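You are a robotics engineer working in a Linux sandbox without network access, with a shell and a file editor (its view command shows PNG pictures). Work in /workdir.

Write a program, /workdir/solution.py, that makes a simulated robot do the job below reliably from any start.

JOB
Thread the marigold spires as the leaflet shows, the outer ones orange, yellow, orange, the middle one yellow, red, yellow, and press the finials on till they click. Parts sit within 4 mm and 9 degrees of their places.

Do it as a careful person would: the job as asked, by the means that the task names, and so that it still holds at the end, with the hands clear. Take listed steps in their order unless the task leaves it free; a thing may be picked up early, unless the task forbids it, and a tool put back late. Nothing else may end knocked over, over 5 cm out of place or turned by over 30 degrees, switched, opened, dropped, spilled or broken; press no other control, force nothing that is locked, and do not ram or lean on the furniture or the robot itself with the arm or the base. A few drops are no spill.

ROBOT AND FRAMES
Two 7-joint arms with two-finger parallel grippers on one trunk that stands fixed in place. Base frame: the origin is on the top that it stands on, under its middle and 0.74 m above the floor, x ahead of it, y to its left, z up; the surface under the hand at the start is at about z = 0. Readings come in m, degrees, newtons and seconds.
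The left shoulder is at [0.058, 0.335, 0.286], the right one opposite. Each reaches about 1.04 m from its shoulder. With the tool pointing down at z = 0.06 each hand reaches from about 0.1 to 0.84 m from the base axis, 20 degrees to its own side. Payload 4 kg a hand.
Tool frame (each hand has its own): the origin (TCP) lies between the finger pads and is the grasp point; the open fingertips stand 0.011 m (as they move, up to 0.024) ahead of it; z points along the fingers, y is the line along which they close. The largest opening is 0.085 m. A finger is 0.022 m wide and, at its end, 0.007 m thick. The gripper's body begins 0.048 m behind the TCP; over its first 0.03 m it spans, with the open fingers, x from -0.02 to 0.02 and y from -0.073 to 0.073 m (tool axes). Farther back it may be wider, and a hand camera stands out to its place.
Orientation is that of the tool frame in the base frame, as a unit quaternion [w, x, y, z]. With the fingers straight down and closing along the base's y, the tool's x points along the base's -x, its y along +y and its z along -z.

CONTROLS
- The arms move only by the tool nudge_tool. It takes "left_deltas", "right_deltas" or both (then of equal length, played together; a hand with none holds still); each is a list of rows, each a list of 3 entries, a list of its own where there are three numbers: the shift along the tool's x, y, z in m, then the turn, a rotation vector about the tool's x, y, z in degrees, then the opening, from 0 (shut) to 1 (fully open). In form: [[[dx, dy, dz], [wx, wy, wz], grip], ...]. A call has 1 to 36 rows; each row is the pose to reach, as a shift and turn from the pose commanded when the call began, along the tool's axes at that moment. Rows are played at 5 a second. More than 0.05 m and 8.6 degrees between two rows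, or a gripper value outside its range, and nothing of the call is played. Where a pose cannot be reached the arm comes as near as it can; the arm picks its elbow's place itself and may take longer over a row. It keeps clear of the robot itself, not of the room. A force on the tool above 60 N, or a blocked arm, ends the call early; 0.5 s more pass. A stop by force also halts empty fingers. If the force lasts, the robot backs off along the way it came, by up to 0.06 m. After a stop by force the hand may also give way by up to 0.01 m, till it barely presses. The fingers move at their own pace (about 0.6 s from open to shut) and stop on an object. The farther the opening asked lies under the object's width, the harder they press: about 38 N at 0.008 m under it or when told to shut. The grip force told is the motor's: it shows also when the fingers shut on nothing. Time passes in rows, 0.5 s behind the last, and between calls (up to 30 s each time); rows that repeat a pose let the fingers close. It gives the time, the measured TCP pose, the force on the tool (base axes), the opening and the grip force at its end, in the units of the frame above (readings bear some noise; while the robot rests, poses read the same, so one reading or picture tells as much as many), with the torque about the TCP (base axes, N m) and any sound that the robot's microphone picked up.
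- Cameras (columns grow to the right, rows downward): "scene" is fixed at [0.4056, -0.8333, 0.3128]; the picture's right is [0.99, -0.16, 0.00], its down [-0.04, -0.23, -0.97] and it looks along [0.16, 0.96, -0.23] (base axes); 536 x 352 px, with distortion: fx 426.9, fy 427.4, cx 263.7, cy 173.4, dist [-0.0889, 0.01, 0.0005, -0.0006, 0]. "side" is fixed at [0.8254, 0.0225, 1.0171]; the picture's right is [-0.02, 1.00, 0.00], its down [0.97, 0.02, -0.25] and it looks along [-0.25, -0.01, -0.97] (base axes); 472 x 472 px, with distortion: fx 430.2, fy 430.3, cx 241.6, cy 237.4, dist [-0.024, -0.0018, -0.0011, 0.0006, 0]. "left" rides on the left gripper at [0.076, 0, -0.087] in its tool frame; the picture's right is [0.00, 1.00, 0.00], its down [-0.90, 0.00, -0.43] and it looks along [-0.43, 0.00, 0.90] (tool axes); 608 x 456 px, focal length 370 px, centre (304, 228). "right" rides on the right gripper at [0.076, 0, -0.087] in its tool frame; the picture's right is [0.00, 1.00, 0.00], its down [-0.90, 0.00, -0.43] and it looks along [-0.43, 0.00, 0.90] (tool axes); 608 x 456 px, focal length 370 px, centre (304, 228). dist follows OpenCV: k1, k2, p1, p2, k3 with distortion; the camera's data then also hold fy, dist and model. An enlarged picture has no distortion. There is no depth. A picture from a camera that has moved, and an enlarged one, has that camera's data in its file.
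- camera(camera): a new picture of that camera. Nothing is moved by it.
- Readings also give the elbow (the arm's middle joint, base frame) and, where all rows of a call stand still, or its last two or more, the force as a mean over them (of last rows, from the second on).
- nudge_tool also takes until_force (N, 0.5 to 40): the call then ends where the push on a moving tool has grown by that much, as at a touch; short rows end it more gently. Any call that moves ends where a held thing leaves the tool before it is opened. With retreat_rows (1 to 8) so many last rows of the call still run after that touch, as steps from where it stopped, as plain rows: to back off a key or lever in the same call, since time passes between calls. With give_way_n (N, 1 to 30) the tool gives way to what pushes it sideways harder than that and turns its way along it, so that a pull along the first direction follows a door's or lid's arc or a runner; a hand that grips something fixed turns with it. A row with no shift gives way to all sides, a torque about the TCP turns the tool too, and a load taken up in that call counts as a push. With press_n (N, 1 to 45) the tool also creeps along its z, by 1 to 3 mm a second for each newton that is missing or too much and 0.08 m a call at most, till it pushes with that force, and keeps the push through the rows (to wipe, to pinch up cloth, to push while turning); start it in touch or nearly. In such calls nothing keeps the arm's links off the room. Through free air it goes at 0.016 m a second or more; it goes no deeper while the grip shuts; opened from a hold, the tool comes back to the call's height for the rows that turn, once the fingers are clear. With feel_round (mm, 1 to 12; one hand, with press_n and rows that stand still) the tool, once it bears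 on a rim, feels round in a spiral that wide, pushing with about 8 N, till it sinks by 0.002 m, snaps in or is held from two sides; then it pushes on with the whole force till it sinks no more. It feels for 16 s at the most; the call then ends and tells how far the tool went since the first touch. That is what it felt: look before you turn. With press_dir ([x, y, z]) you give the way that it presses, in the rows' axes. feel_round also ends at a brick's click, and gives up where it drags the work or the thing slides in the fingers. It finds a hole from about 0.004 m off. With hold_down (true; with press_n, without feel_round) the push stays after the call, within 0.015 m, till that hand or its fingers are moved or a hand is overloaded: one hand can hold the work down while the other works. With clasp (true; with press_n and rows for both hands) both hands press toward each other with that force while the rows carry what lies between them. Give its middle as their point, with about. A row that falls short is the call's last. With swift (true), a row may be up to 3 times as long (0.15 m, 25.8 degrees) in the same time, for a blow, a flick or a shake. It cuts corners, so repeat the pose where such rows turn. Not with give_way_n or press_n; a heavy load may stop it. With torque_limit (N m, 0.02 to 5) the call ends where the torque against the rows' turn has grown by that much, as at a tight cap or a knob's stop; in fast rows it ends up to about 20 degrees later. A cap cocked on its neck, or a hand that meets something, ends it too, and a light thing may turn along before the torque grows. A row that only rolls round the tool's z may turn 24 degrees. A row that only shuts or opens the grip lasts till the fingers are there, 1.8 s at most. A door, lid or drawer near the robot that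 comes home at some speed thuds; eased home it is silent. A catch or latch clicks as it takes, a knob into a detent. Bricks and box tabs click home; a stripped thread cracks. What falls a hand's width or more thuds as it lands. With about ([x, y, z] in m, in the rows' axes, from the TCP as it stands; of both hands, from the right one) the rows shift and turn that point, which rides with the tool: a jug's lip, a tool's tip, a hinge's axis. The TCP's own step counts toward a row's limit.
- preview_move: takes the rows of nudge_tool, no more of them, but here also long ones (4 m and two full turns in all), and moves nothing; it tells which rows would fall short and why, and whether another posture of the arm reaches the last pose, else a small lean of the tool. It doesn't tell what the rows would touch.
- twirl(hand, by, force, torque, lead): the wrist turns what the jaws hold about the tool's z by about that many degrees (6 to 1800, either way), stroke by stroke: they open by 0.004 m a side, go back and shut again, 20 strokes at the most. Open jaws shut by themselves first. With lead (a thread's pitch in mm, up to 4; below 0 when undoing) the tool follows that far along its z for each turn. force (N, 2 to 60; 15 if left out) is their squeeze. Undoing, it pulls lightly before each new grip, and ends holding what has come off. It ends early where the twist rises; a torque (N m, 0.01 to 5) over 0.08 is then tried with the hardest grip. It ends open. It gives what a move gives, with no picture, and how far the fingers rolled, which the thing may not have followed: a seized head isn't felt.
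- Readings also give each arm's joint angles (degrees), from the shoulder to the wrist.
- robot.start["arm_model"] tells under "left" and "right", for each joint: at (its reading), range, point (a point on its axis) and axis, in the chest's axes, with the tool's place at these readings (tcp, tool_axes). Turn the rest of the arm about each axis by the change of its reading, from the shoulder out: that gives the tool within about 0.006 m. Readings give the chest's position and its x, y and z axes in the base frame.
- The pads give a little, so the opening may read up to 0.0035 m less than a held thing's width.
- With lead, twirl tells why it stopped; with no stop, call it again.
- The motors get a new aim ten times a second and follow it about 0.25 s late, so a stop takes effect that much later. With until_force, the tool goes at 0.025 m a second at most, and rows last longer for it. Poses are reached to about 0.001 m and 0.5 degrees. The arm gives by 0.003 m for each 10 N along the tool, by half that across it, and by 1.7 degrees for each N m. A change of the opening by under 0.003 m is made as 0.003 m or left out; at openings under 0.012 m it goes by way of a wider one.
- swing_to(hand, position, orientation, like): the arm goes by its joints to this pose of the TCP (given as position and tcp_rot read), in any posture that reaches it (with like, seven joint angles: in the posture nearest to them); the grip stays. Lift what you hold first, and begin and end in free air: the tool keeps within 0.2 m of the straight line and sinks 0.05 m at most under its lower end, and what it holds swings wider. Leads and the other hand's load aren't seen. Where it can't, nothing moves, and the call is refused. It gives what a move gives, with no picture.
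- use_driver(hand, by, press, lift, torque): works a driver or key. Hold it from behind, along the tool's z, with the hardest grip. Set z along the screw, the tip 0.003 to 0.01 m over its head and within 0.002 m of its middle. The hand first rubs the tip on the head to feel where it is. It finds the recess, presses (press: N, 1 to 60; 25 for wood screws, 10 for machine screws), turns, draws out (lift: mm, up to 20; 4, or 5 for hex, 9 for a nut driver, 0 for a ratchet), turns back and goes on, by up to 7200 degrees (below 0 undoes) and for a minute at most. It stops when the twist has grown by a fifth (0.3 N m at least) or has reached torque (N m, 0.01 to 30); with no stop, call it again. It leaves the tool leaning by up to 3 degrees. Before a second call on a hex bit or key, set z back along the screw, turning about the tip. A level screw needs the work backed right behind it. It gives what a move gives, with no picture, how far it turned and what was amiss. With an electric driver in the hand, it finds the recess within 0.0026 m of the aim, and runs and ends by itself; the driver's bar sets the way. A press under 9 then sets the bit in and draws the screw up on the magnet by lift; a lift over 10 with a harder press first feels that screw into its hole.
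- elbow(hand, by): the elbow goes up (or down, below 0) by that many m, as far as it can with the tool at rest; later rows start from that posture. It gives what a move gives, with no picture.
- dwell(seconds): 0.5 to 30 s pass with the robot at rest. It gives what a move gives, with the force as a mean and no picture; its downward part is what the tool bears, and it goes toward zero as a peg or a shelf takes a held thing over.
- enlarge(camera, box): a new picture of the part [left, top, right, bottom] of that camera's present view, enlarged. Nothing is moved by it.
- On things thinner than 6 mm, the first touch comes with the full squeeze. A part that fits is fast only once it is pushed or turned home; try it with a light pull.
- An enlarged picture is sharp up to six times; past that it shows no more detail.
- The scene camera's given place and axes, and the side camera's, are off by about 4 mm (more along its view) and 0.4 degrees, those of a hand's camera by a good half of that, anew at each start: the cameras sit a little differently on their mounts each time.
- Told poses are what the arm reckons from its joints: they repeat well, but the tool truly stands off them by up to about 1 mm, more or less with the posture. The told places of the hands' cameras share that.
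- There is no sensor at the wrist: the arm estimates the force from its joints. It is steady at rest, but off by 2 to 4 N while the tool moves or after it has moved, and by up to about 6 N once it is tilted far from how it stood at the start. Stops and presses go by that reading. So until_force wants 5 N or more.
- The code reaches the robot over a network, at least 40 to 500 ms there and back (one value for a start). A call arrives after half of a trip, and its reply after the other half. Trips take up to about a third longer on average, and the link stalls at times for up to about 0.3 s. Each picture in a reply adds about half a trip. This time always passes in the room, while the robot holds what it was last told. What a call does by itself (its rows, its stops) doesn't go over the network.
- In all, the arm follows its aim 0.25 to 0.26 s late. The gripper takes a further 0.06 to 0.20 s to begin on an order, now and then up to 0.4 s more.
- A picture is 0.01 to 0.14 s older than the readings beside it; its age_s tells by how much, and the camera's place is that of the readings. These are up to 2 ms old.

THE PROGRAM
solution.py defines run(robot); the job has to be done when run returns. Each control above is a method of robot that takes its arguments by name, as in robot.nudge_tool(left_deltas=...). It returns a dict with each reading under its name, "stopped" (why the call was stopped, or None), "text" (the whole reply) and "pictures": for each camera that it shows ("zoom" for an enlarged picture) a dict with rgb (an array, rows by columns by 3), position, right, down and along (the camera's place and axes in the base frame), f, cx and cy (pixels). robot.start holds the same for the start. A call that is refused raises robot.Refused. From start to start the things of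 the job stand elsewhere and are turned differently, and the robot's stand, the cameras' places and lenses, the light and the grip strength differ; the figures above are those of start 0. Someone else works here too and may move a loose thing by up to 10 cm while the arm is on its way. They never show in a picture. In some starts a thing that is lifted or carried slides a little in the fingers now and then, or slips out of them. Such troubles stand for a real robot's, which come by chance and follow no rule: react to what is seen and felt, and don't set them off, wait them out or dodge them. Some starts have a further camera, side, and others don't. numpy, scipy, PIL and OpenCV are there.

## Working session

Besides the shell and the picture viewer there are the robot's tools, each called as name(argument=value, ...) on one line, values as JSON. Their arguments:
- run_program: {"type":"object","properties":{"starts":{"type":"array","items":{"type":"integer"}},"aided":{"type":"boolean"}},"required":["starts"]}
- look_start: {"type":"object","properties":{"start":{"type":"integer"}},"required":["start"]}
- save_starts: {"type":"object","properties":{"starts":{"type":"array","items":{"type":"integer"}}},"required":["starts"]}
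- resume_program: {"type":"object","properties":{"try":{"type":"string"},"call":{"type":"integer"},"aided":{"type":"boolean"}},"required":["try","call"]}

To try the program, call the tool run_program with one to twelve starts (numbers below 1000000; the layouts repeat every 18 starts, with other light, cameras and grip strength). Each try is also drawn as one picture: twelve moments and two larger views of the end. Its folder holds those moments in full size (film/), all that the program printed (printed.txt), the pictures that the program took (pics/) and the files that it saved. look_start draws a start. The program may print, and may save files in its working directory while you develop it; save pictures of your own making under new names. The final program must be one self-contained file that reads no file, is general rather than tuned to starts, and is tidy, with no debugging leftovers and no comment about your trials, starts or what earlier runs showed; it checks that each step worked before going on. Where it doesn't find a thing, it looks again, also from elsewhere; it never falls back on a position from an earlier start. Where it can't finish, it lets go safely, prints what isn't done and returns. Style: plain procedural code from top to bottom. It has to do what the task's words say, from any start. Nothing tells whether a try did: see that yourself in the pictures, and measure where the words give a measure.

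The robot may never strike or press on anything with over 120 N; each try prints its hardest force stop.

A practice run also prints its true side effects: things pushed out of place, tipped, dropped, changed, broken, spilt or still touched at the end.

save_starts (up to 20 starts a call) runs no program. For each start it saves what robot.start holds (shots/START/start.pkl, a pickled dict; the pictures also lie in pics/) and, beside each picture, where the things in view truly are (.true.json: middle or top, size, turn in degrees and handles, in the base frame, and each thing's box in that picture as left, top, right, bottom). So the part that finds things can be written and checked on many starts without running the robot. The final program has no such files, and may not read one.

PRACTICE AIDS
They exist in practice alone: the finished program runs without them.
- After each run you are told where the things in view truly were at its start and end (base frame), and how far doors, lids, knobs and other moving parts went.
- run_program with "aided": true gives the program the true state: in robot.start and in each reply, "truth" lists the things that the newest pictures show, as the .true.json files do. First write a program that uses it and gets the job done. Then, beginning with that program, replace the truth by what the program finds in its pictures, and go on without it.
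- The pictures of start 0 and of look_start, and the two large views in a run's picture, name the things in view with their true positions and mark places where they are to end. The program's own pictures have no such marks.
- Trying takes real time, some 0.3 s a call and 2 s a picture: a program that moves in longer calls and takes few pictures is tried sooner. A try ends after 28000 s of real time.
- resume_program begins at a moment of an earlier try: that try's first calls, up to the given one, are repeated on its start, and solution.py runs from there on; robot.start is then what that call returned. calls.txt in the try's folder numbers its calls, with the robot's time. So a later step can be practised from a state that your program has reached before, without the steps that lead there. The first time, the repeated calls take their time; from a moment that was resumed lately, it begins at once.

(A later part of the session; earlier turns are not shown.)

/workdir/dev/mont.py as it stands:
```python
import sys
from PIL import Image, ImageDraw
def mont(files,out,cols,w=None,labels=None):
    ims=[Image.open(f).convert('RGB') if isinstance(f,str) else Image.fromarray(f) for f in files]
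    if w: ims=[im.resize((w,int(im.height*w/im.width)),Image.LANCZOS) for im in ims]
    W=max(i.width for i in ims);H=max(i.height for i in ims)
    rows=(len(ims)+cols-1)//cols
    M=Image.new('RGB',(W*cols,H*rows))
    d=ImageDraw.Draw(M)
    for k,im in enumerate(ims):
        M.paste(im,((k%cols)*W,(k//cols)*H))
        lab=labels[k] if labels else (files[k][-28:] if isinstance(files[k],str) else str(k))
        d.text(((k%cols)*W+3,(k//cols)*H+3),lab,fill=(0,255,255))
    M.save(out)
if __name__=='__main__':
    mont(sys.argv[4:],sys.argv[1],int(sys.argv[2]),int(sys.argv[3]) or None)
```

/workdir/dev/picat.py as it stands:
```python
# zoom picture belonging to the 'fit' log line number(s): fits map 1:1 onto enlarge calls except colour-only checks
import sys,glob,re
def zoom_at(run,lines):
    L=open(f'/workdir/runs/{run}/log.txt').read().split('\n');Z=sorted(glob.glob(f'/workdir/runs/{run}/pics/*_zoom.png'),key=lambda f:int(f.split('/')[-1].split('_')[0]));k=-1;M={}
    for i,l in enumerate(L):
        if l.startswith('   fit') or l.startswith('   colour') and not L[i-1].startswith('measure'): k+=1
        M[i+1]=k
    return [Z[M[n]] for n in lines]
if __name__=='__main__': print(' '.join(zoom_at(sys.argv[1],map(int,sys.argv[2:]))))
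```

```bash
cd /workdir; sed -n 393,433p runs/024_start38/log.txt | cut -c1-260; sed -n 513,560p runs/024_start38/log.txt | cut -c1-260; python3 dev/picat.py 024_start38 417 426 432 539 548 553 559
```

```text
===  yellow rod [0.3564, 0.0542, 0.15] from [0.635, 0.2825, 0.008]
move left 1 [0.4275, 0.0055, 0.22] err [-0.1, -0.2, -0.1] 0.1 F [0.2, -0.6, -0.2] 0.064 0.0 [41, 29, -2, 85, 2, 67, 41] eo=0.01  t=476
swing left [0.635, 0.2825, 0.144] err [0.1, 0.4, 0.2] dq [-36, 15, 2, -14, -2, -2, 43] off [-1, 0, 0, 0, 0, 0, 0] dt=3.1  t=479
move left 2 [0.635, 0.2825, 0.144] err [0.0, 0.0, 0.2] 0.3 F [0.2, -1.1, -0.4] 0.064 0.1 [4, 44, 0, 71, 0, 65, 86] eo=0.00  t=480
   fit [0.6367, 0.2774, 0.0116] [-0.025, 0.0379, 0.999] petals 1.00 agree 0.99 painted 1.00
measure yellow [0.6363, 0.278, 0.0276] tilt 2.6 az 123 truth 
   colour 1.00
move left 3 [0.6359, 0.2786, 0.088] err [-0.2, 0.3, -0.7] 0.3 F [0.6, -0.8, -0.1] 0.064 0.1 [5, 48, 0, 75, 1, 57, 84] eo=0.00  t=483
   fit [0.6359, 0.278, 0.0101] [-0.0039, 0.0253, 0.9997] petals 1.00 agree 0.99 painted 1.00
measure yellow [0.6359, 0.2784, 0.0261] tilt 1.5 az 99 truth 
   colour 0.93
grasp left slant 0 then rod cost 0.0017 z [0.0, 0.0, -1.0] x [-0.0, -1.0, 0.0]
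move left 2 [0.6358, 0.2788, 0.0715] err [0.1, -0.4, 0.2] 0.3 F [0.8, -0.4, 1.7] 0.064 0.1 [4, 49, -1, 75, 0, 55, 85] eo=0.01  t=485
move left 8 [0.6358, 0.2788, 0.0365] err [0.2, 0.3, 0.1] 0.2 F [0.6, -1.1, 1.5] 0.064 0.1 [5, 52, -1, 76, 1, 51, 84] eo=0.01  t=487
   fit [0.6356, 0.2786, 0.0091] [-0.0004, 0.0131, 0.9999] petals 1.00 agree 0.99 painted 1.00
measure yellow [0.6356, 0.2789, 0.0251] tilt 0.8 az 92 truth 
   colour 0.89
move left 4 [0.636, 0.2791, 0.0366] err [0.0, 0.0, 0.0] 0.1 F [1.3, -1.2, 0.9] 0.0448 34.6 [5, 52, -1, 76, 1, 51, 84] eo=0.01  t=489
move left 3 [0.636, 0.2791, 0.0766] err [-0.1, 0.3, 0.1] 0.0 F [-0.3, -1.9, 0.3] 0.0448 35.5 [5, 49, 0, 75, 0, 56, 85] eo=0.00  t=490
move left 2 [0.6359, 0.2794, 0.13] err [-0.2, -0.1, -0.2] 0.0 F [0.1, -0.8, -1.1] 0.0448 35.3 [5, 45, 0, 72, 0, 63, 85] eo=0.00  t=492
swing left [0.3066, 0.0487, 0.26] err [-0.2, 0.5, -0.2] dq [44, -33, 0, 29, 0, 3, -50] off [-4, 0, -3, 1, 1, 0, 0] dt=3.5  t=495
move left 3 [0.3066, 0.0487, 0.2149] err [0.4, -0.0, 0.2] 0.2 F [0.2, -0.4, 0.9] 0.0448 34.8 [46, 15, -4, 107, 1, 58, 34] eo=0.01  t=496
   fit [0.3072, 0.0481, 0.1881] [-0.0123, 0.0115, 0.9999] petals 0.99 agree 1.00 painted 1.00
measure yellow [0.307, 0.0483, 0.2041] tilt 1.0 az 137 truth 
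   colour 0.92
held [0.6555, -0.1693, 26.9616] [-0.0156, 0.0109, -0.9998]
   fit [0.3565, 0.0542, 0.1501] rod agree 2.39 steep 1.6
move left 5 [0.4069, 0.0585, 0.2144] err [0.6, -0.7, 0.1] 0.3 F [0.1, -0.4, -0.7] 0.0441 31.7 [39, 24, 1, 94, 0, 63, 47] eo=0.00  t=502
   fit [0.3564, 0.0542, 0.1497] rod agree 2.33 steep 1.6
rod [0.3565, 0.0541, 0.15] moved [0.0752, -0.0864, 0.025] miss [0.0063, 0.0302, 0.0067, 0.0297]
move left 6 [0.3565, 0.0544, 0.184] err [-0.5, 0.0, -0.3] 0.5 F [0.2, -1.8, 1.4] 0.0441 32.3 [43, 22, -1, 104, 1, 56, 40] eo=0.01  t=505
   fit [0.3559, 0.0545, 0.1572] [-0.0032, -0.013, 0.9999] petals 0.97 agree 1.00 painted 1.00
measure yellow [0.3558, 0.0543, 0.1732] tilt 0.8 az -104 truth 
   colour 0.90
held [0.4583, -0.141, 26.4794] [-0.0106, 0.0147, -0.9998]
move left 1 [0.3567, 0.0543, 0.1835] err [0.0, -0.5, 0.5] 0.4 F [0.0, -1.6, 0.0] 0.0441 31.7 [42, 22, -1, 104, 0, 55, 42] eo=0.01  t=506
move left 16 [0.3567, 0.0543, 0.108] err [-0.1, -0.1, 0.1] 0.2 F [0.5, -1.3, 0.6] 0.0441 31.4 [42, 29, -1, 110, 0, 42, 41] eo=0.01  t=510
move left 4 [0.3566, 0.0542, 0.1081] err [0.0, 0.1, -0.2] 0.0 F [0.8, -0.6, 0.1] 0.064 0.1 [42, 29, -1, 110, 0, 42, 41] eo=0.01  t=512
move left 5 [0.3566, 0.0543, 0.2] err [-0.2, 0.7, 0.1] 0.0 F [0.4, -1.3, -0.3] 0.064 0.0 [42, 20, 0, 103, 0, 58, 41] eo=0.00  t=513
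   colour 0.97
===  orange rod [0.4962, -0.0425, 0.15] from [0.62, 0.17, 0.008]
===  orange rod [0.3565, 0.0541, 0.15] from [0.6675, 0.1075, 0.008]
move left 1 [0.4262, 0.0056, 0.22] err [0.3, 0.1, 0.1] 0.0 F [0.3, -1.5, -1.6] 0.064 0.1 [41, 29, -1, 84, 1, 68, 42] eo=0.01  t=589
swing left [0.6675, 0.1075, 0.18] err [0.2, 0.5, -0.2] dq [-20, 24, 1, -39, -1, 14, 27] off [-1, 0, 0, 0, 0, 0, 0] dt=2.5  t=592
move left 2 [0.6675, 0.1075, 0.144] err [-0.1, -0.7, -0.1] 0.1 F [0.6, -0.6, 0.2] 0.064 0.1 [20, 54, 0, 50, 0, 76, 70] eo=0.00  t=593
   fit [0.6675, 0.1047, 0.0079] [-0.0018, -0.0256, 0.9997] petals 1.00 agree 0.96 painted 1.00
measure orange [0.6675, 0.1043, 0.0239] tilt 1.5 az -94 truth 
   colour 1.00
move left 1 [0.6674, 0.1054, 0.1141] err [0.4, -0.1, 0.1] 0.1 F [0.9, 0.3, -0.8] 0.064 0.1 [20, 56, 0, 52, 1, 72, 70] eo=0.00  t=596
move left 2 [0.6675, 0.1039, 0.0843] err [-0.2, -0.0, 0.3] 0.6 F [-0.1, -0.8, 1.1] 0.064 0.1 [20, 57, -1, 55, 0, 67, 70] eo=0.01  t=598
   fit [0.6676, 0.1037, 0.0085] [-0.0073, 0.0031, 1.0] petals 1.00 agree 1.00 painted 1.00
measure orange [0.6675, 0.1037, 0.0245] tilt 0.5 az 157 truth 
   colour 0.93
grasp left slant 0 then rod cost 0.0008 z [0.0, 0.0, -1.0] x [-0.0, -1.0, 0.0]
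move left 2 [0.6674, 0.1038, 0.07] err [0.2, 0.5, 0.2] 0.2 F [0.4, -1.3, 0.0] 0.064 0.1 [20, 59, -1, 54, 1, 67, 69] eo=0.01  t=599
move left 8 [0.6674, 0.1038, 0.035] err [0.2, -0.6, -0.9] 0.2 F [0.2, -0.3, 2.0] 0.0636 0.1 [20, 61, -1, 56, 1, 63, 69] eo=0.01  t=602
   fit [0.6672, 0.1039, 0.0083] [-0.0044, 0.0004, 1.0] petals 1.00 agree 0.97 painted 1.00
measure orange [0.6671, 0.1039, 0.0243] tilt 0.3 az 174 truth 
   colour 0.92
move left 4 [0.6676, 0.1032, 0.0341] err [0.1, -0.1, 0.9] 0.0 F [0.2, -0.4, 2.0] 0.0445 34.9 [20, 61, -1, 56, 1, 63, 69] eo=0.01  t=604
move left 3 [0.6677, 0.1031, 0.075] err [-0.5, 1.1, -0.5] 0.0 F [0.6, -1.3, 1.2] 0.0445 35.1 [20, 58, -1, 54, 1, 67, 69] eo=0.01  t=605
move left 3 [0.6672, 0.1042, 0.18] err [0.0, 0.0, 0.5] 0.0 F [-0.2, 0.8, -0.2] 0.0445 34.8 [20, 53, -2, 45, 1, 82, 69] eo=0.01  t=607
swing left [0.4966, 0.0308, 0.2142] err [-0.3, -0.4, 0.2] dq [15, -19, 1, 31, -1, -12, -17] off [-2, 0, -2, 1, 1, 0, 0] dt=2.3  t=609
swing left [0.3067, 0.0487, 0.215] err [-0.1, -0.2, 0.2] dq [17, -19, 3, 30, -2, -11, -17] off [-1, 0, -1, 0, 0, 0, 0] dt=2.2  t=611
move left 2 [0.3067, 0.0487, 0.215] err [0.5, 1.0, -0.2] 0.5 F [1.0, -1.5, 1.0] 0.0445 35.3 [48, 15, -1, 108, 0, 58, 35] eo=0.00  t=612
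   fit [0.3071, 0.0497, 0.1887] [-0.0144, 0.0137, 0.9998] petals 0.99 agree 0.99 painted 1.00
measure orange [0.3069, 0.0499, 0.2047] tilt 1.1 az 137 truth 
   colour 0.92
held [-0.0978, 0.0354, 26.1128] [-0.011, 0.0145, -0.9998]
   fit [0.3562, 0.0543, 0.1503] rod agree 2.37 steep 1.7
move left 5 [0.4072, 0.0588, 0.2143] err [0.6, -1.2, 0.1] 0.4 F [-0.6, -1.7, -1.1] 0.0445 34.9 [39, 24, 1, 94, 0, 63, 46] eo=0.00  t=618
   fit [0.3565, 0.0541, 0.1498] rod agree 2.32 steep 1.6
rod [0.3563, 0.0544, 0.1497] moved [-0.1829, 0.264, -0.3447] miss [0.0165, 0.0807, 0.0183, 0.0783]
move left 6 [0.3567, 0.0541, 0.1831] err [-1.3, 0.4, -0.3] 0.3 F [-1.0, -1.1, 1.6] 0.0445 34.8 [42, 22, -1, 104, 0, 55, 41] eo=0.01  t=621
   fit [0.3551, 0.0552, 0.1569] [0.0064, -0.0025, 1.0] petals 1.00 agree 0.99 painted 1.00
measure orange [0.3552, 0.0552, 0.1729] tilt 0.4 az -22 truth 
   colour 0.92
held [-0.3696, -0.2131, 25.9331] [-0.0105, 0.0116, -0.9999]
move left 3 [0.3564, 0.0538, 0.1829] err [0.1, -0.5, 0.2] 0.4 F [0.6, 0.2, -0.2] 0.0445 34.9 [42, 22, -1, 104, 0, 56, 41] eo=0.01  t=622
   fit [0.3562, 0.0538, 0.1569] [0.0036, -0.0002, 1.0] petals 1.00 agree 0.97 painted 1.00
measure orange [0.3563, 0.0538, 0.1729] tilt 0.2 az -3 truth 
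   colour 0.92
held [-0.2144, -0.2151, 26.1876] [-0.0131, 0.0142, -0.9998]
move left 1 [0.3565, 0.0539, 0.1832] err [0.3, 0.5, 0.2] 0.4 F [-0.7, -0.4, -1.2] 0.0445 35.4 [42, 22, -1, 104, 0, 55, 41] eo=0.00  t=624
move left 10 [0.3565, 0.0539, 0.1362] err [0.0, 0.1, 0.2] 0.5 F [1.3, -0.9, 0.3] 0.0445 34.8 [43, 26, 0, 108, -1, 47, 42] eo=0.00  t=626
move left 4 [0.3565, 0.054, 0.1364] err [0.0, 0.0, 0.0] 0.0 F [0.6, -1.0, 0.3] 0.064 0.1 [43, 26, 1, 108, -1, 47, 42] eo=0.00  t=628
move left 4 [0.3565, 0.054, 0.2] err [-0.4, -0.1, 0.1] 0.0 F [0.5, -0.8, 0.5] 0.064 0.0 [43, 20, 0, 102, 0, 58, 41] eo=0.00  t=630
   colour 0.94
===  finial rod [0.4962, -0.0426, 0.15] from [0.2725, -0.235, 0.008]
/workdir/runs/024_start38/pics/360_zoom.png /workdir/runs/024_start38/pics/365_zoom.png /workdir/runs/024_start38/pics/370_zoom.png /workdir/runs/024_start38/pics/450_zoom.png /workdir/runs/024_start38/pics/455_zoom.png /workdir/runs/024_start38/pics/457_zoom.png /workdir/runs/024_start38/pics/462_zoom.png
```

```bash
cd /workdir; python3 dev/mont.py /tmp/m.png 4 400 $(python3 dev/picat.py 024_start38 417 426 432 539 548 553 559); cat runs/024_start38/printed.txt; tail -5 runs/024_start38/calls.txt
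```

```text
end t=830 surveys 1 troubles 0
535 823.6 s nudge_tool
536 824.9 s nudge_tool
537 825.1 s enlarge
538 826.7 s nudge_tool
539 830.5 s swing_to
```

View /tmp/m.png

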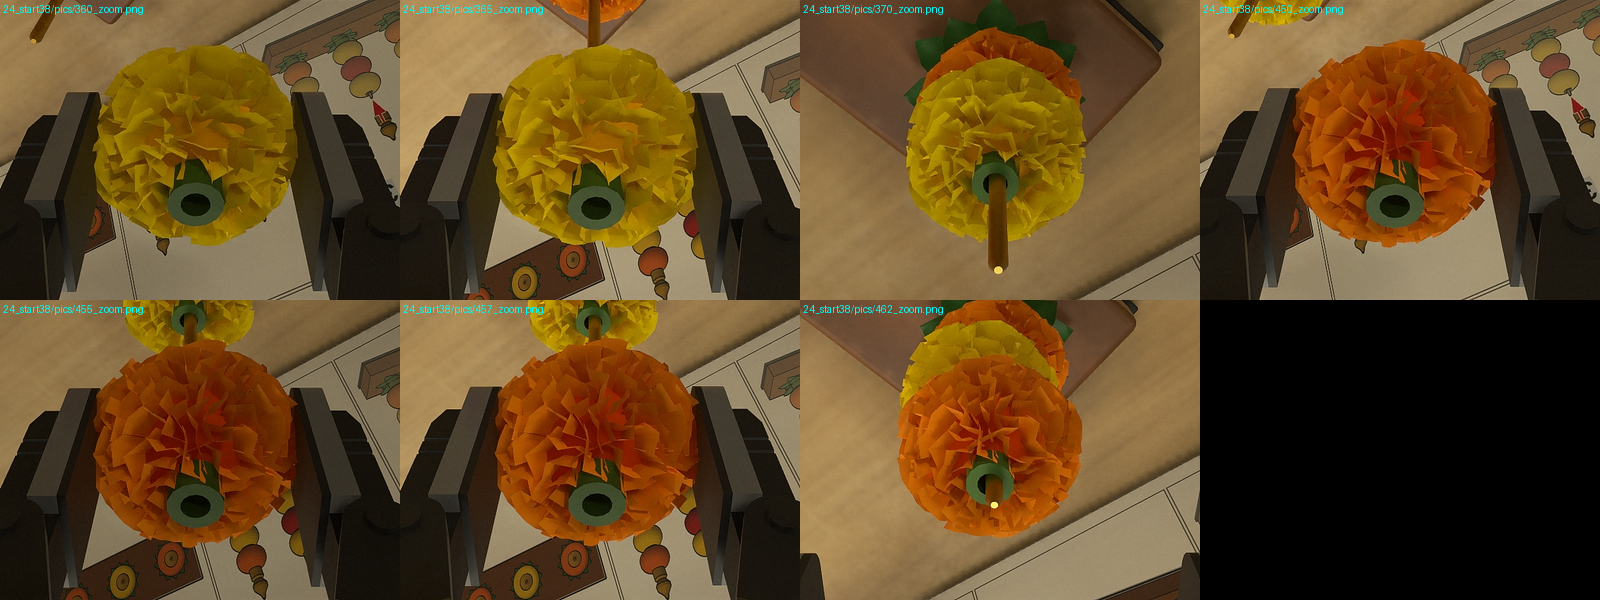

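View /workdir/runs/024_start38/film.png

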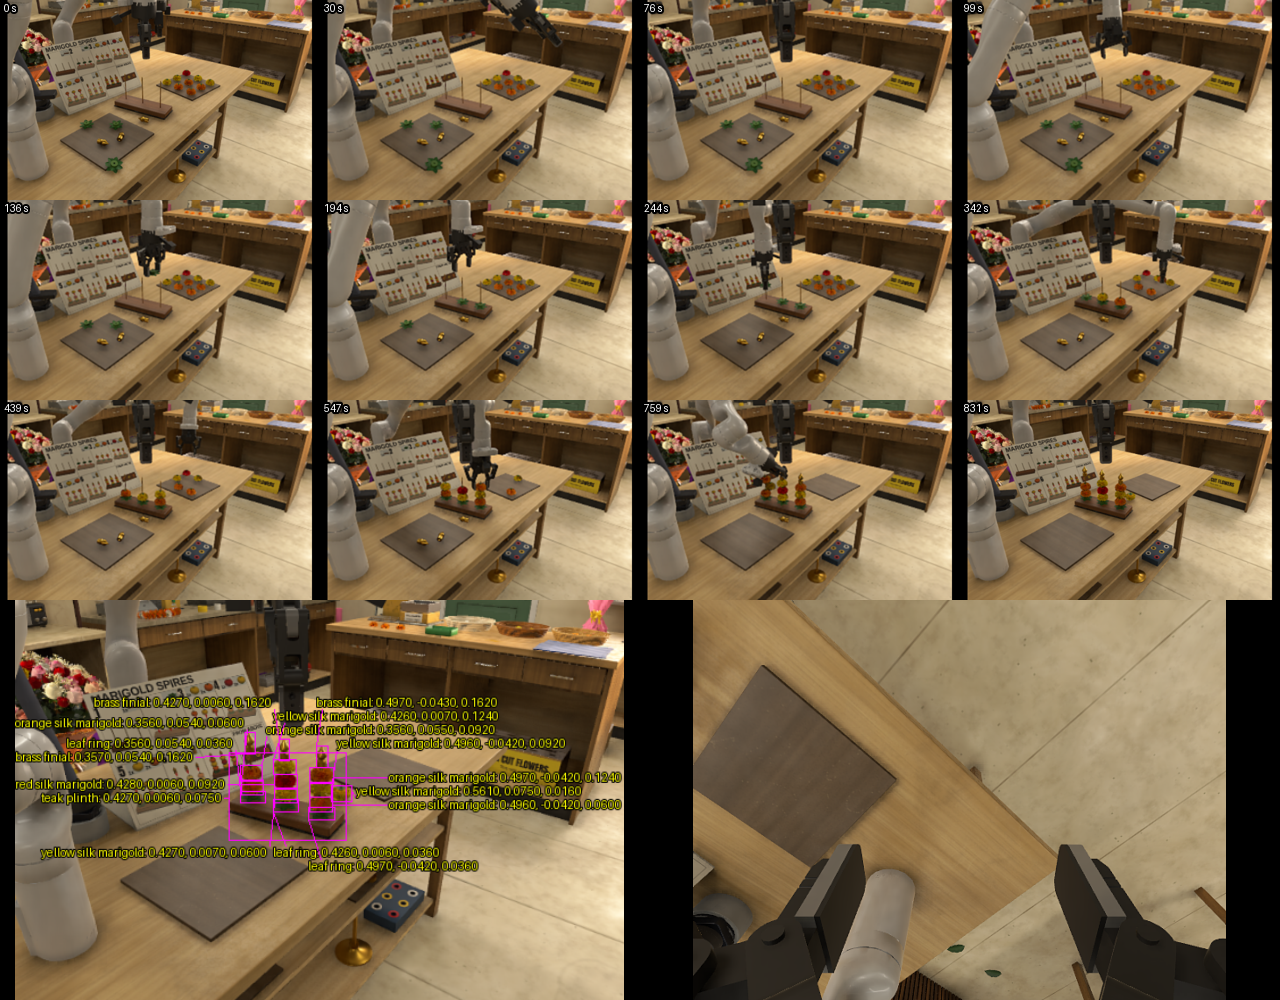

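```bash
cd /workdir; sed -n '608,$p' runs/024_start38/log.txt | cut -c1-250; ls runs/024_start38/film; ls runs/024_start38/pics | grep png | tail -22
```

```text
===  finial rod [0.4263, 0.0058, 0.15] from [0.3252, -0.2277, 0.0174]
move left 3 [0.5166, 0.0188, 0.3] err [0.7, 1.0, 0.5] 0.4 F [1.2, -1.4, -0.8] 0.0355 0.1 [2, 51, 0, 84, -75, 97, -44] eo=0.00  t=694
swing left [0.3749, -0.0874, 0.2419] err [0.4, 0.0, 0.6] dq [31, -3, 0, -21, 37, -1, -32] off [0, 0, 1, 1, 0, 0, 1] dt=2.8  t=697
swing left [0.3324, -0.208, 0.3] err [0.0, -0.5, -0.2] dq [31, -3, 0, -22, 38, -2, -33] off [1, -1, 2, 1, -2, 0, 1] dt=2.8  t=700
move left 5 [0.3324, -0.208, 0.1393] err [-0.1, 0.8, 0.2] 0.1 F [0.6, -1.4, 1.5] 0.0355 0.2 [63, 48, 0, 64, 0, 68, -108] eo=0.00  t=702
   fit [0.3251, -0.227, 0.0169] [0.3387, 0.9371, 0.0844] petals 0.00 agree 0.91 painted 1.00
measure finial [0.3322, -0.2074, 0.0186] tilt 85.2 az 70 truth 
swing left [0.3455, -0.1708, 0.22] err [-0.2, -0.1, -0.2] dq [-20, -16, 0, 28, -46, -18, 204] off [-2, 0, -3, 0, 2, -1, -1] dt=12.5  t=714
move left 1 [0.3453, -0.1709, 0.1836] err [1.0, 0.3, 0.3] 0.5 F [1.4, -1.3, 1.7] 0.0355 0.0 [39, 35, -5, 96, -48, 44, 101] eo=0.02  t=715
move left 4 [0.3455, -0.1708, 0.0749] err [-0.4, 0.4, -0.1] 0.2 F [0.1, -2.1, 2.1] 0.0355 0.1 [36, 46, -11, 100, -56, 31, 116] eo=0.04  t=720
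   fit [0.3252, -0.228, 0.0177] [0.3378, 0.9377, 0.082] petals 0.00 agree 0.94 painted 1.00
measure finial [0.3323, -0.2083, 0.0195] tilt 85.3 az 70 truth 
grasp left slant 48 then rod cost 2.0563 z [-0.2053, -0.5681, -0.797] x [-0.2709, -0.7495, 0.604]
move left 2 [0.3423, -0.1807, 0.0629] err [-0.3, -0.2, -0.0] 0.4 F [1.0, 0.4, 0.8] 0.0355 0.1 [36, 48, -12, 99, -57, 30, 116] eo=0.05  t=722
move left 7 [0.3351, -0.2007, 0.0351] err [-0.3, -0.2, -0.1] 0.2 F [1.1, -1.5, 0.8] 0.0355 0.1 [38, 52, -13, 98, -60, 27, 119] eo=0.05  t=724
   fit [0.3249, -0.2281, 0.0174] [0.3371, 0.9379, 0.0818] petals 0.00 agree 0.92 painted 0.95
measure finial [0.332, -0.2084, 0.0191] tilt 85.3 az 70 truth 
move left 4 [0.3348, -0.2009, 0.035] err [0.5, 0.3, 0.5] 0.1 F [1.1, -1.6, 1.4] 0.0217 35.8 [38, 52, -13, 98, -60, 27, 119] eo=0.05  t=726
move left 3 [0.3353, -0.2006, 0.0755] err [0.0, 0.9, -0.2] 0.2 F [0.7, -2.3, -0.3] 0.0217 35.9 [39, 47, -11, 97, -56, 31, 113] eo=0.04  t=727
move left 6 [0.3353, -0.1997, 0.3] err [0.9, -0.2, 0.2] 0.0 F [0.6, -2.7, -0.6] 0.0217 35.8 [46, 28, 0, 83, -40, 58, 82] eo=0.00  t=730
swing left [0.317, -0.0641, 0.2446] err [0.3, 0.3, -0.2] dq [12, 2, 0, -5, 41, 20, -11] off [1, -1, 3, 1, -1, 0, 2] dt=3.0  t=732
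swing left [0.3977, 0.011, 0.35] err [-0.1, -0.4, -0.3] dq [10, 3, -3, -6, 42, 21, -13] off [-1, -1, -1, 1, 0, 0, 0] dt=3.0  t=736
move left 3 [0.3976, 0.0109, 0.2356] err [-0.5, 0.8, -0.4] 0.3 F [-0.1, 0.0, -4.1] 0.0217 35.4 [69, 38, -1, 85, 42, 86, 48] eo=0.01  t=737
move left 2 [0.3977, 0.011, 0.1976] err [0.7, 0.0, 0.9] 0.3 F [-2.0, -0.4, -2.3] 0.0217 36.1 [68, 41, -1, 87, 42, 82, 44] eo=0.01  t=739
   fit [0.4098, 0.024, 0.1681] [0.0007, 0.0029, 1.0] petals 0.00 agree 0.73 painted 0.83
measure finial [0.4098, 0.024, 0.1891] tilt 0.2 az 76 truth 
held [10.7813, 0.2842, 33.2362] [-0.74, -0.0006, -0.6726]
   fit [0.4263, 0.0058, 0.1508] rod agree 2.42 steep 0.4
move left 3 [0.4335, -0.024, 0.1973] err [-0.2, 0.3, -0.5] 0.2 F [-1.4, 0.5, -3.2] 0.0217 35.1 [67, 46, -1, 77, 43, 84, 50] eo=0.01  t=743
   fit [0.4264, 0.0057, 0.1505] rod agree 2.38 steep 0.4
rod [0.4265, 0.0059, 0.1505] moved [0.2296, 0.1713, 0.5478] miss [0.0005, 0.0544, 0.0022, 0.0541]
move left 3 [0.4151, -0.0071, 0.1873] err [0.2, -0.4, 0.1] 0.5 F [-2.3, -1.1, -3.4] 0.0217 36.0 [68, 45, -1, 82, 43, 83, 46] eo=0.01  t=745
   fit [0.4267, 0.0059, 0.1571] [-0.0008, -0.0034, 1.0] petals 0.00 agree 0.74 painted 0.81
measure finial [0.4266, 0.0058, 0.1781] tilt 0.2 az -102 truth 
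held [10.7957, 0.3361, 33.3048] [-0.7417, 0.0017, -0.6707]
move left 1 [0.4151, -0.0073, 0.1873] err [0.2, -0.1, -0.1] 0.3 F [-2.0, -1.2, -3.3] 0.0217 35.7 [68, 45, -1, 82, 43, 83, 46] eo=0.01  t=746
move left 3 [0.4151, -0.0073, 0.1723] err [0.2, -0.0, 0.7] 0.3 F [-0.2, 0.1, -2.5] 0.0217 35.4 [68, 46, -1, 83, 43, 80, 44] eo=0.01  t=747
move left 2 [0.4153, -0.0073, 0.171] err [0.2, -0.1, 1.8] 0.1 F [-0.7, 0.2, 1.3] 0.0217 36.0 [68, 46, -1, 83, 43, 80, 44] eo=0.01  t=748
move left 2 [0.4153, -0.0073, 0.1708] err [0.0, -0.1, 1.8] 0.3 F [-0.1, 0.2, 5.2] 0.0217 35.6 [68, 46, -1, 84, 43, 80, 44] eo=0.01  t=750
move left 2 [0.4153, -0.0073, 0.1706] err [0.0, -0.1, 1.9] 0.2 F [-0.3, 0.3, 6.9] 0.0217 35.8 [68, 46, -1, 84, 43, 80, 44] eo=0.01  t=751
move left 2 [0.4153, -0.0073, 0.1705] err [0.1, -0.2, 1.3] 0.3 F [-1.3, 0.8, 10.3] 0.0217 36.2 [68, 46, -1, 84, 44, 80, 44] eo=0.01  t=752
move left 2 [0.4153, -0.0073, 0.1698] err [0.4, -0.3, 1.8] 0.1 F [-2.1, 1.0, 14.0] 0.0217 35.5 [68, 46, -1, 84, 44, 80, 44] eo=0.01  t=753
move left 2 [0.4153, -0.0073, 0.1696] err [0.6, 0.0, 1.4] 0.3 F [-0.9, 0.0, 15.6] 0.0213 35.9 [68, 46, -1, 84, 44, 80, 43] eo=0.01  t=754
move left 2 [0.4153, -0.0073, 0.169] err [0.6, -0.3, 1.5] 0.2 F [-1.4, 1.2, 18.2] 0.0213 35.9 [68, 46, -1, 84, 44, 80, 43] eo=0.01  t=755
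move left 2 [0.4153, -0.0073, 0.1685] err [0.7, -0.1, 1.4] 0.3 F [-0.9, -0.2, 19.0] 0.0213 36.5 [68, 46, -1, 84, 44, 80, 43] eo=0.01 ['heard: snap'] t=756
move left 1 [0.4186, -0.0086, 0.1828] err [-2.5, 1.3, -12.7] 1.0 F [-1.9, 0.0, -2.7] 0.0213 36.1 [68, 46, -1, 84, 44, 80, 44] eo=0.01  t=757
move left 4 [0.4161, -0.0073, 0.1701] err [0.0, 0.0, 0.0] 0.4 F [-1.1, 0.1, -3.4] 0.0355 0.0 [67, 46, -1, 84, 43, 80, 44] eo=0.01  t=759
move left 3 [0.3912, -0.0345, 0.2039] err [-1.0, -0.3, -0.2] 0.0 F [-0.3, 0.5, -2.6] 0.0355 0.0 [70, 45, -2, 78, 41, 87, 46] eo=0.01  t=760
   fit [0.4274, 0.0067, 0.1406] [0.0029, 0.0073, 1.0] petals 0.00 agree 0.86 painted 0.97
measure finial [0.4275, 0.0069, 0.1616] tilt 0.5 az 68 truth 
===  finial rod [0.3563, 0.0544, 0.15] from [0.425, -0.095, 0.008]
move left 1 [0.3902, -0.0348, 0.22] err [0.7, 0.1, 0.3] 0.2 F [0.2, 0.5, -3.5] 0.0355 0.0 [70, 44, -2, 77, 41, 89, 48] eo=0.01  t=762
move left 2 [0.3902, -0.0348, 0.3] err [-0.7, -0.6, -0.8] 0.3 F [-2.0, 0.2, -2.9] 0.0355 0.0 [70, 39, -3, 70, 42, 98, 55] eo=0.01  t=763
swing left [0.3974, -0.0625, 0.22] err [0.3, 0.3, -0.4] dq [-21, -7, 3, 8, -42, -28, 30] off [0, -1, 0, 1, 0, 0, 1] dt=2.9  t=766
move left 3 [0.425, -0.095, 0.149] err [0.1, 0.3, -0.3] 0.1 F [-1.0, -0.3, 0.8] 0.0355 0.1 [49, 42, 0, 75, 0, 63, 86] eo=0.01  t=770
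   fit [0.4382, -0.1059, 0.0089] [-0.8873, 0.4578, 0.0558] petals 0.00 agree 0.85 painted 1.00
measure finial [0.4196, -0.0963, 0.0101] tilt 86.8 az 153 truth 
move left 2 [0.4251, -0.0947, 0.22] err [-0.2, -0.2, 0.7] 0.2 F [-0.1, -2.5, -0.7] 0.0355 0.0 [49, 38, -1, 68, 1, 74, 85] eo=0.01  t=773
swing left [0.4149, -0.0939, 0.22] err [0.1, 0.1, 0.5] dq [2, -2, 1, 4, 0, -4, -109] off [-1, -1, 0, 1, 0, 0, 1] dt=6.4  t=779
move left 5 [0.4149, -0.0939, 0.0758] err [0.2, 0.6, -0.7] 0.5 F [0.0, -1.7, -0.3] 0.0355 0.0 [51, 45, 0, 85, 2, 48, -25] eo=0.00  t=786
   fit [0.4383, -0.1058, 0.0095] [-0.8872, 0.4582, 0.0539] petals 0.00 agree 0.92 painted 1.00
measure finial [0.4197, -0.0962, 0.0107] tilt 86.9 az 153 truth 
grasp left slant 84 then rod cost 6.675 z [0.0435, -0.0224, -0.9988] x [0.8876, -0.4579, 0.0489]
move left 2 [0.4155, -0.0941, 0.0609] err [0.4, -0.1, 0.5] 0.1 F [0.1, -0.8, -0.6] 0.0355 0.1 [50, 46, 0, 85, 2, 46, -24] eo=0.01  t=788
move left 8 [0.4171, -0.0949, 0.026] err [-0.3, 0.6, -0.6] 0.2 F [-1.4, -1.6, 1.0] 0.0355 0.1 [50, 50, 0, 86, 2, 42, -24] eo=0.01  t=790
   fit [0.4382, -0.1057, 0.0094] [-0.8874, 0.4577, 0.055] petals 0.00 agree 0.91 painted 1.00
measure finial [0.4195, -0.0961, 0.0105] tilt 86.8 az 153 truth 
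move left 4 [0.4168, -0.0943, 0.0254] err [0.1, -0.4, 0.6] 0.0 F [-0.6, -0.7, 1.4] 0.0213 35.1 [50, 50, 0, 86, 2, 42, -24] eo=0.01  t=792
move left 3 [0.4169, -0.0947, 0.066] err [-0.6, -0.2, -0.4] 0.1 F [0.9, -0.3, -1.4] 0.0213 35.6 [50, 46, 0, 85, 2, 47, -24] eo=0.01  t=793
move left 6 [0.4163, -0.0949, 0.3] err [-0.3, 1.0, -0.2] 0.2 F [1.3, -0.7, -2.7] 0.0213 35.8 [50, 33, -1, 63, 2, 82, -24] eo=0.01  t=795
swing left [0.3446, 0.0153, 0.2587] err [-0.4, 0.3, -0.2] dq [-24, 3, 0, 18, -33, 11, -7] off [-1, 0, -1, 0, 1, 0, 0] dt=2.6  t=798
swing left [0.3855, 0.0551, 0.35] err [0.3, 0.4, -0.0] dq [-23, 3, 2, 17, -34, 11, -7] off [-1, 0, -1, 0, 1, 0, 0] dt=2.6  t=800
move left 1 [0.3857, 0.0554, 0.3105] err [-0.4, -0.2, 0.1] 0.1 F [1.2, -1.0, 0.8] 0.0213 35.8 [0, 44, -1, 99, -62, 102, -33] eo=0.01  t=802
move left 4 [0.3855, 0.0551, 0.192] err [0.0, 0.3, -0.3] 0.3 F [2.9, -1.3, 0.8] 0.0213 36.0 [1, 57, 0, 100, -61, 96, -20] eo=0.00  t=807
   fit [0.3772, 0.0413, 0.1676] [0.0087, -0.0032, 1.0] petals 0.00 agree 0.83 painted 0.94
measure finial [0.3774, 0.0412, 0.1886] tilt 0.5 az -20 truth 
held [22.3332, -0.2816, 18.7208] [-0.9946, 0.0112, -0.1032]
   fit [0.3569, 0.0539, 0.1512] rod agree 2.25 steep 0.1
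move left 3 [0.3427, 0.081, 0.1909] err [0.4, -0.8, 0.0] 0.1 F [4.2, -1.3, 0.1] 0.0213 35.6 [-2, 55, 1, 108, -58, 94, -13] eo=0.00  t=811
   fit [0.3568, 0.0542, 0.1508] rod agree 2.10 steep 0.1
rod [0.3566, 0.0536, 0.1511] moved [0.3781, -0.7721, 1.1098] miss [0.0012, 0.0637, 0.0014, 0.0637]
move left 3 [0.3648, 0.0678, 0.1811] err [0.0, 0.4, 0.3] 0.1 F [2.2, -1.0, 1.1] 0.0213 35.8 [0, 58, 1, 103, -59, 94, -16] eo=0.00  t=813
   fit [0.3567, 0.0543, 0.1574] [-0.0002, -0.0017, 1.0] petals 0.00 agree 0.84 painted 0.97
measure finial [0.3567, 0.0542, 0.1784] tilt 0.1 az -95 truth 
held [22.2224, -0.2922, 18.5151] [-0.9947, 0.0102, -0.1023]
move left 1 [0.3647, 0.0676, 0.181] err [-0.0, 0.6, 0.5] 0.2 F [2.2, -1.0, 1.0] 0.0213 35.9 [0, 58, 1, 103, -59, 94, -16] eo=0.00  t=814
move left 4 [0.3647, 0.0676, 0.166] err [-0.2, -0.1, 0.4] 0.7 F [3.7, -1.3, 5.1] 0.0213 36.1 [-1, 60, 0, 103, -60, 93, -14] eo=0.00  t=815
move left 2 [0.3645, 0.0675, 0.1644] err [-0.1, 0.0, 1.9] 0.3 F [3.5, -0.3, 9.5] 0.0213 36.0 [-1, 60, 0, 103, -60, 94, -14] eo=0.00  t=816
move left 2 [0.3645, 0.0675, 0.1643] err [0.0, 0.0, 1.9] 0.2 F [3.5, 0.3, 13.8] 0.0213 35.8 [-1, 60, 0, 103, -60, 94, -13] eo=0.00  t=818
move left 2 [0.3645, 0.0675, 0.1642] err [0.0, 0.0, 1.8] 0.2 F [3.6, 1.1, 18.0] 0.0213 35.8 [-1, 60, 0, 103, -60, 94, -13] eo=0.01  t=819
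move left 2 [0.3645, 0.0675, 0.164] err [0.2, 0.0, 1.9] 0.1 F [3.6, 1.3, 20.1] 0.0213 35.6 [-1, 61, 0, 103, -60, 94, -13] eo=0.01  t=820
move left 2 [0.3645, 0.0675, 0.1639] err [-0.1, 0.1, 0.7] 0.4 F [2.7, 1.9, 22.1] 0.0213 35.2 [-1, 61, 0, 103, -60, 94, -13] eo=0.00 ['heard: snap'] t=821
move left 1 [0.3644, 0.0677, 0.1728] err [-0.0, -0.1, -8.0] 0.9 F [2.8, -0.4, 2.7] 0.0213 35.8 [0, 60, 1, 103, -60, 94, -13] eo=0.00  t=822
move left 4 [0.3644, 0.0676, 0.1648] err [0.2, -0.8, -0.8] 0.5 F [2.0, -0.6, 1.8] 0.0355 0.0 [0, 60, 1, 103, -60, 94, -13] eo=0.00  t=824
move left 3 [0.389, 0.1102, 0.1689] err [-0.2, 0.5, -0.0] 0.2 F [2.0, -2.6, -0.4] 0.0355 0.0 [-4, 61, 3, 98, -56, 99, -16] eo=0.01  t=825
   fit [0.3567, 0.0539, 0.1413] [-0.0057, -0.0015, 1.0] petals 0.00 agree 0.90 painted 0.96
measure finial [0.3565, 0.0539, 0.1623] tilt 0.3 az -166 truth 
move left 3 [0.3888, 0.1107, 0.3] err [0.1, 0.0, 0.0] 0.2 F [1.8, -1.0, -0.6] 0.0355 0.1 [-7, 45, -1, 99, -57, 104, -30] eo=0.01  t=827
swing left [0.4, 0.46, 0.4] err [-0.4, 0.6, 0.3] dq [-14, -38, 1, -16, 57, -14, 50] off [1, 0, 3, 0, 0, 0, 1] dt=3.8  t=830
00_0s.png
01_30s.png
02_76s.png
03_99s.png
04_136s.png
05_194s.png
06_244s.png
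07_342s.png
08_439s.png
09_547s.png
10_759s.png
11_831s.png
476_zoom.png
485_zoom.png
486_zoom.png
488_zoom.png
490_zoom.png
503_zoom.png
509_zoom.png
515_zoom.png
518_zoom.png
527_zoom.png
528_zoom.png
530_zoom.png
532_zoom.png
547_zoom.png
553_zoom.png
558_zoom.png
561_zoom.png
571_zoom.png
572_zoom.png
574_zoom.png
576_zoom.png
587_zoom.png
```

```bash
cd /workdir/runs/024_start38; python3 ../../dev/mont.py /tmp/m.png 4 400 pics/{476,509,515,518,527,528,530,532,547,553,558,561,571,572,574,576,587}_zoom.png pics/461* 2>/dev/null || python3 ../../dev/mont.py /tmp/m.png 4 400 pics/{509,515,518,527,528,530,532,547,553,558,561,571,572,574,576,587}_zoom.png; python3 -c "
from PIL import Image
a=Image.open('film/10_759s.png');b=Image.open('film/11_831s.png');print(a.size)
w,h=a.size
box=(int(w*.3),int(h*.2),int(w*.8),int(h*.7))
m=Image.new('RGB',(1600,560))
m.paste(a.crop(box).resize((800,560),Image.LANCZOS),(0,0));m.paste(b.crop(box).resize((800,560),Image.LANCZOS),(800,0));m.save('/tmp/n.png')"
```

```text
(640, 400)
```

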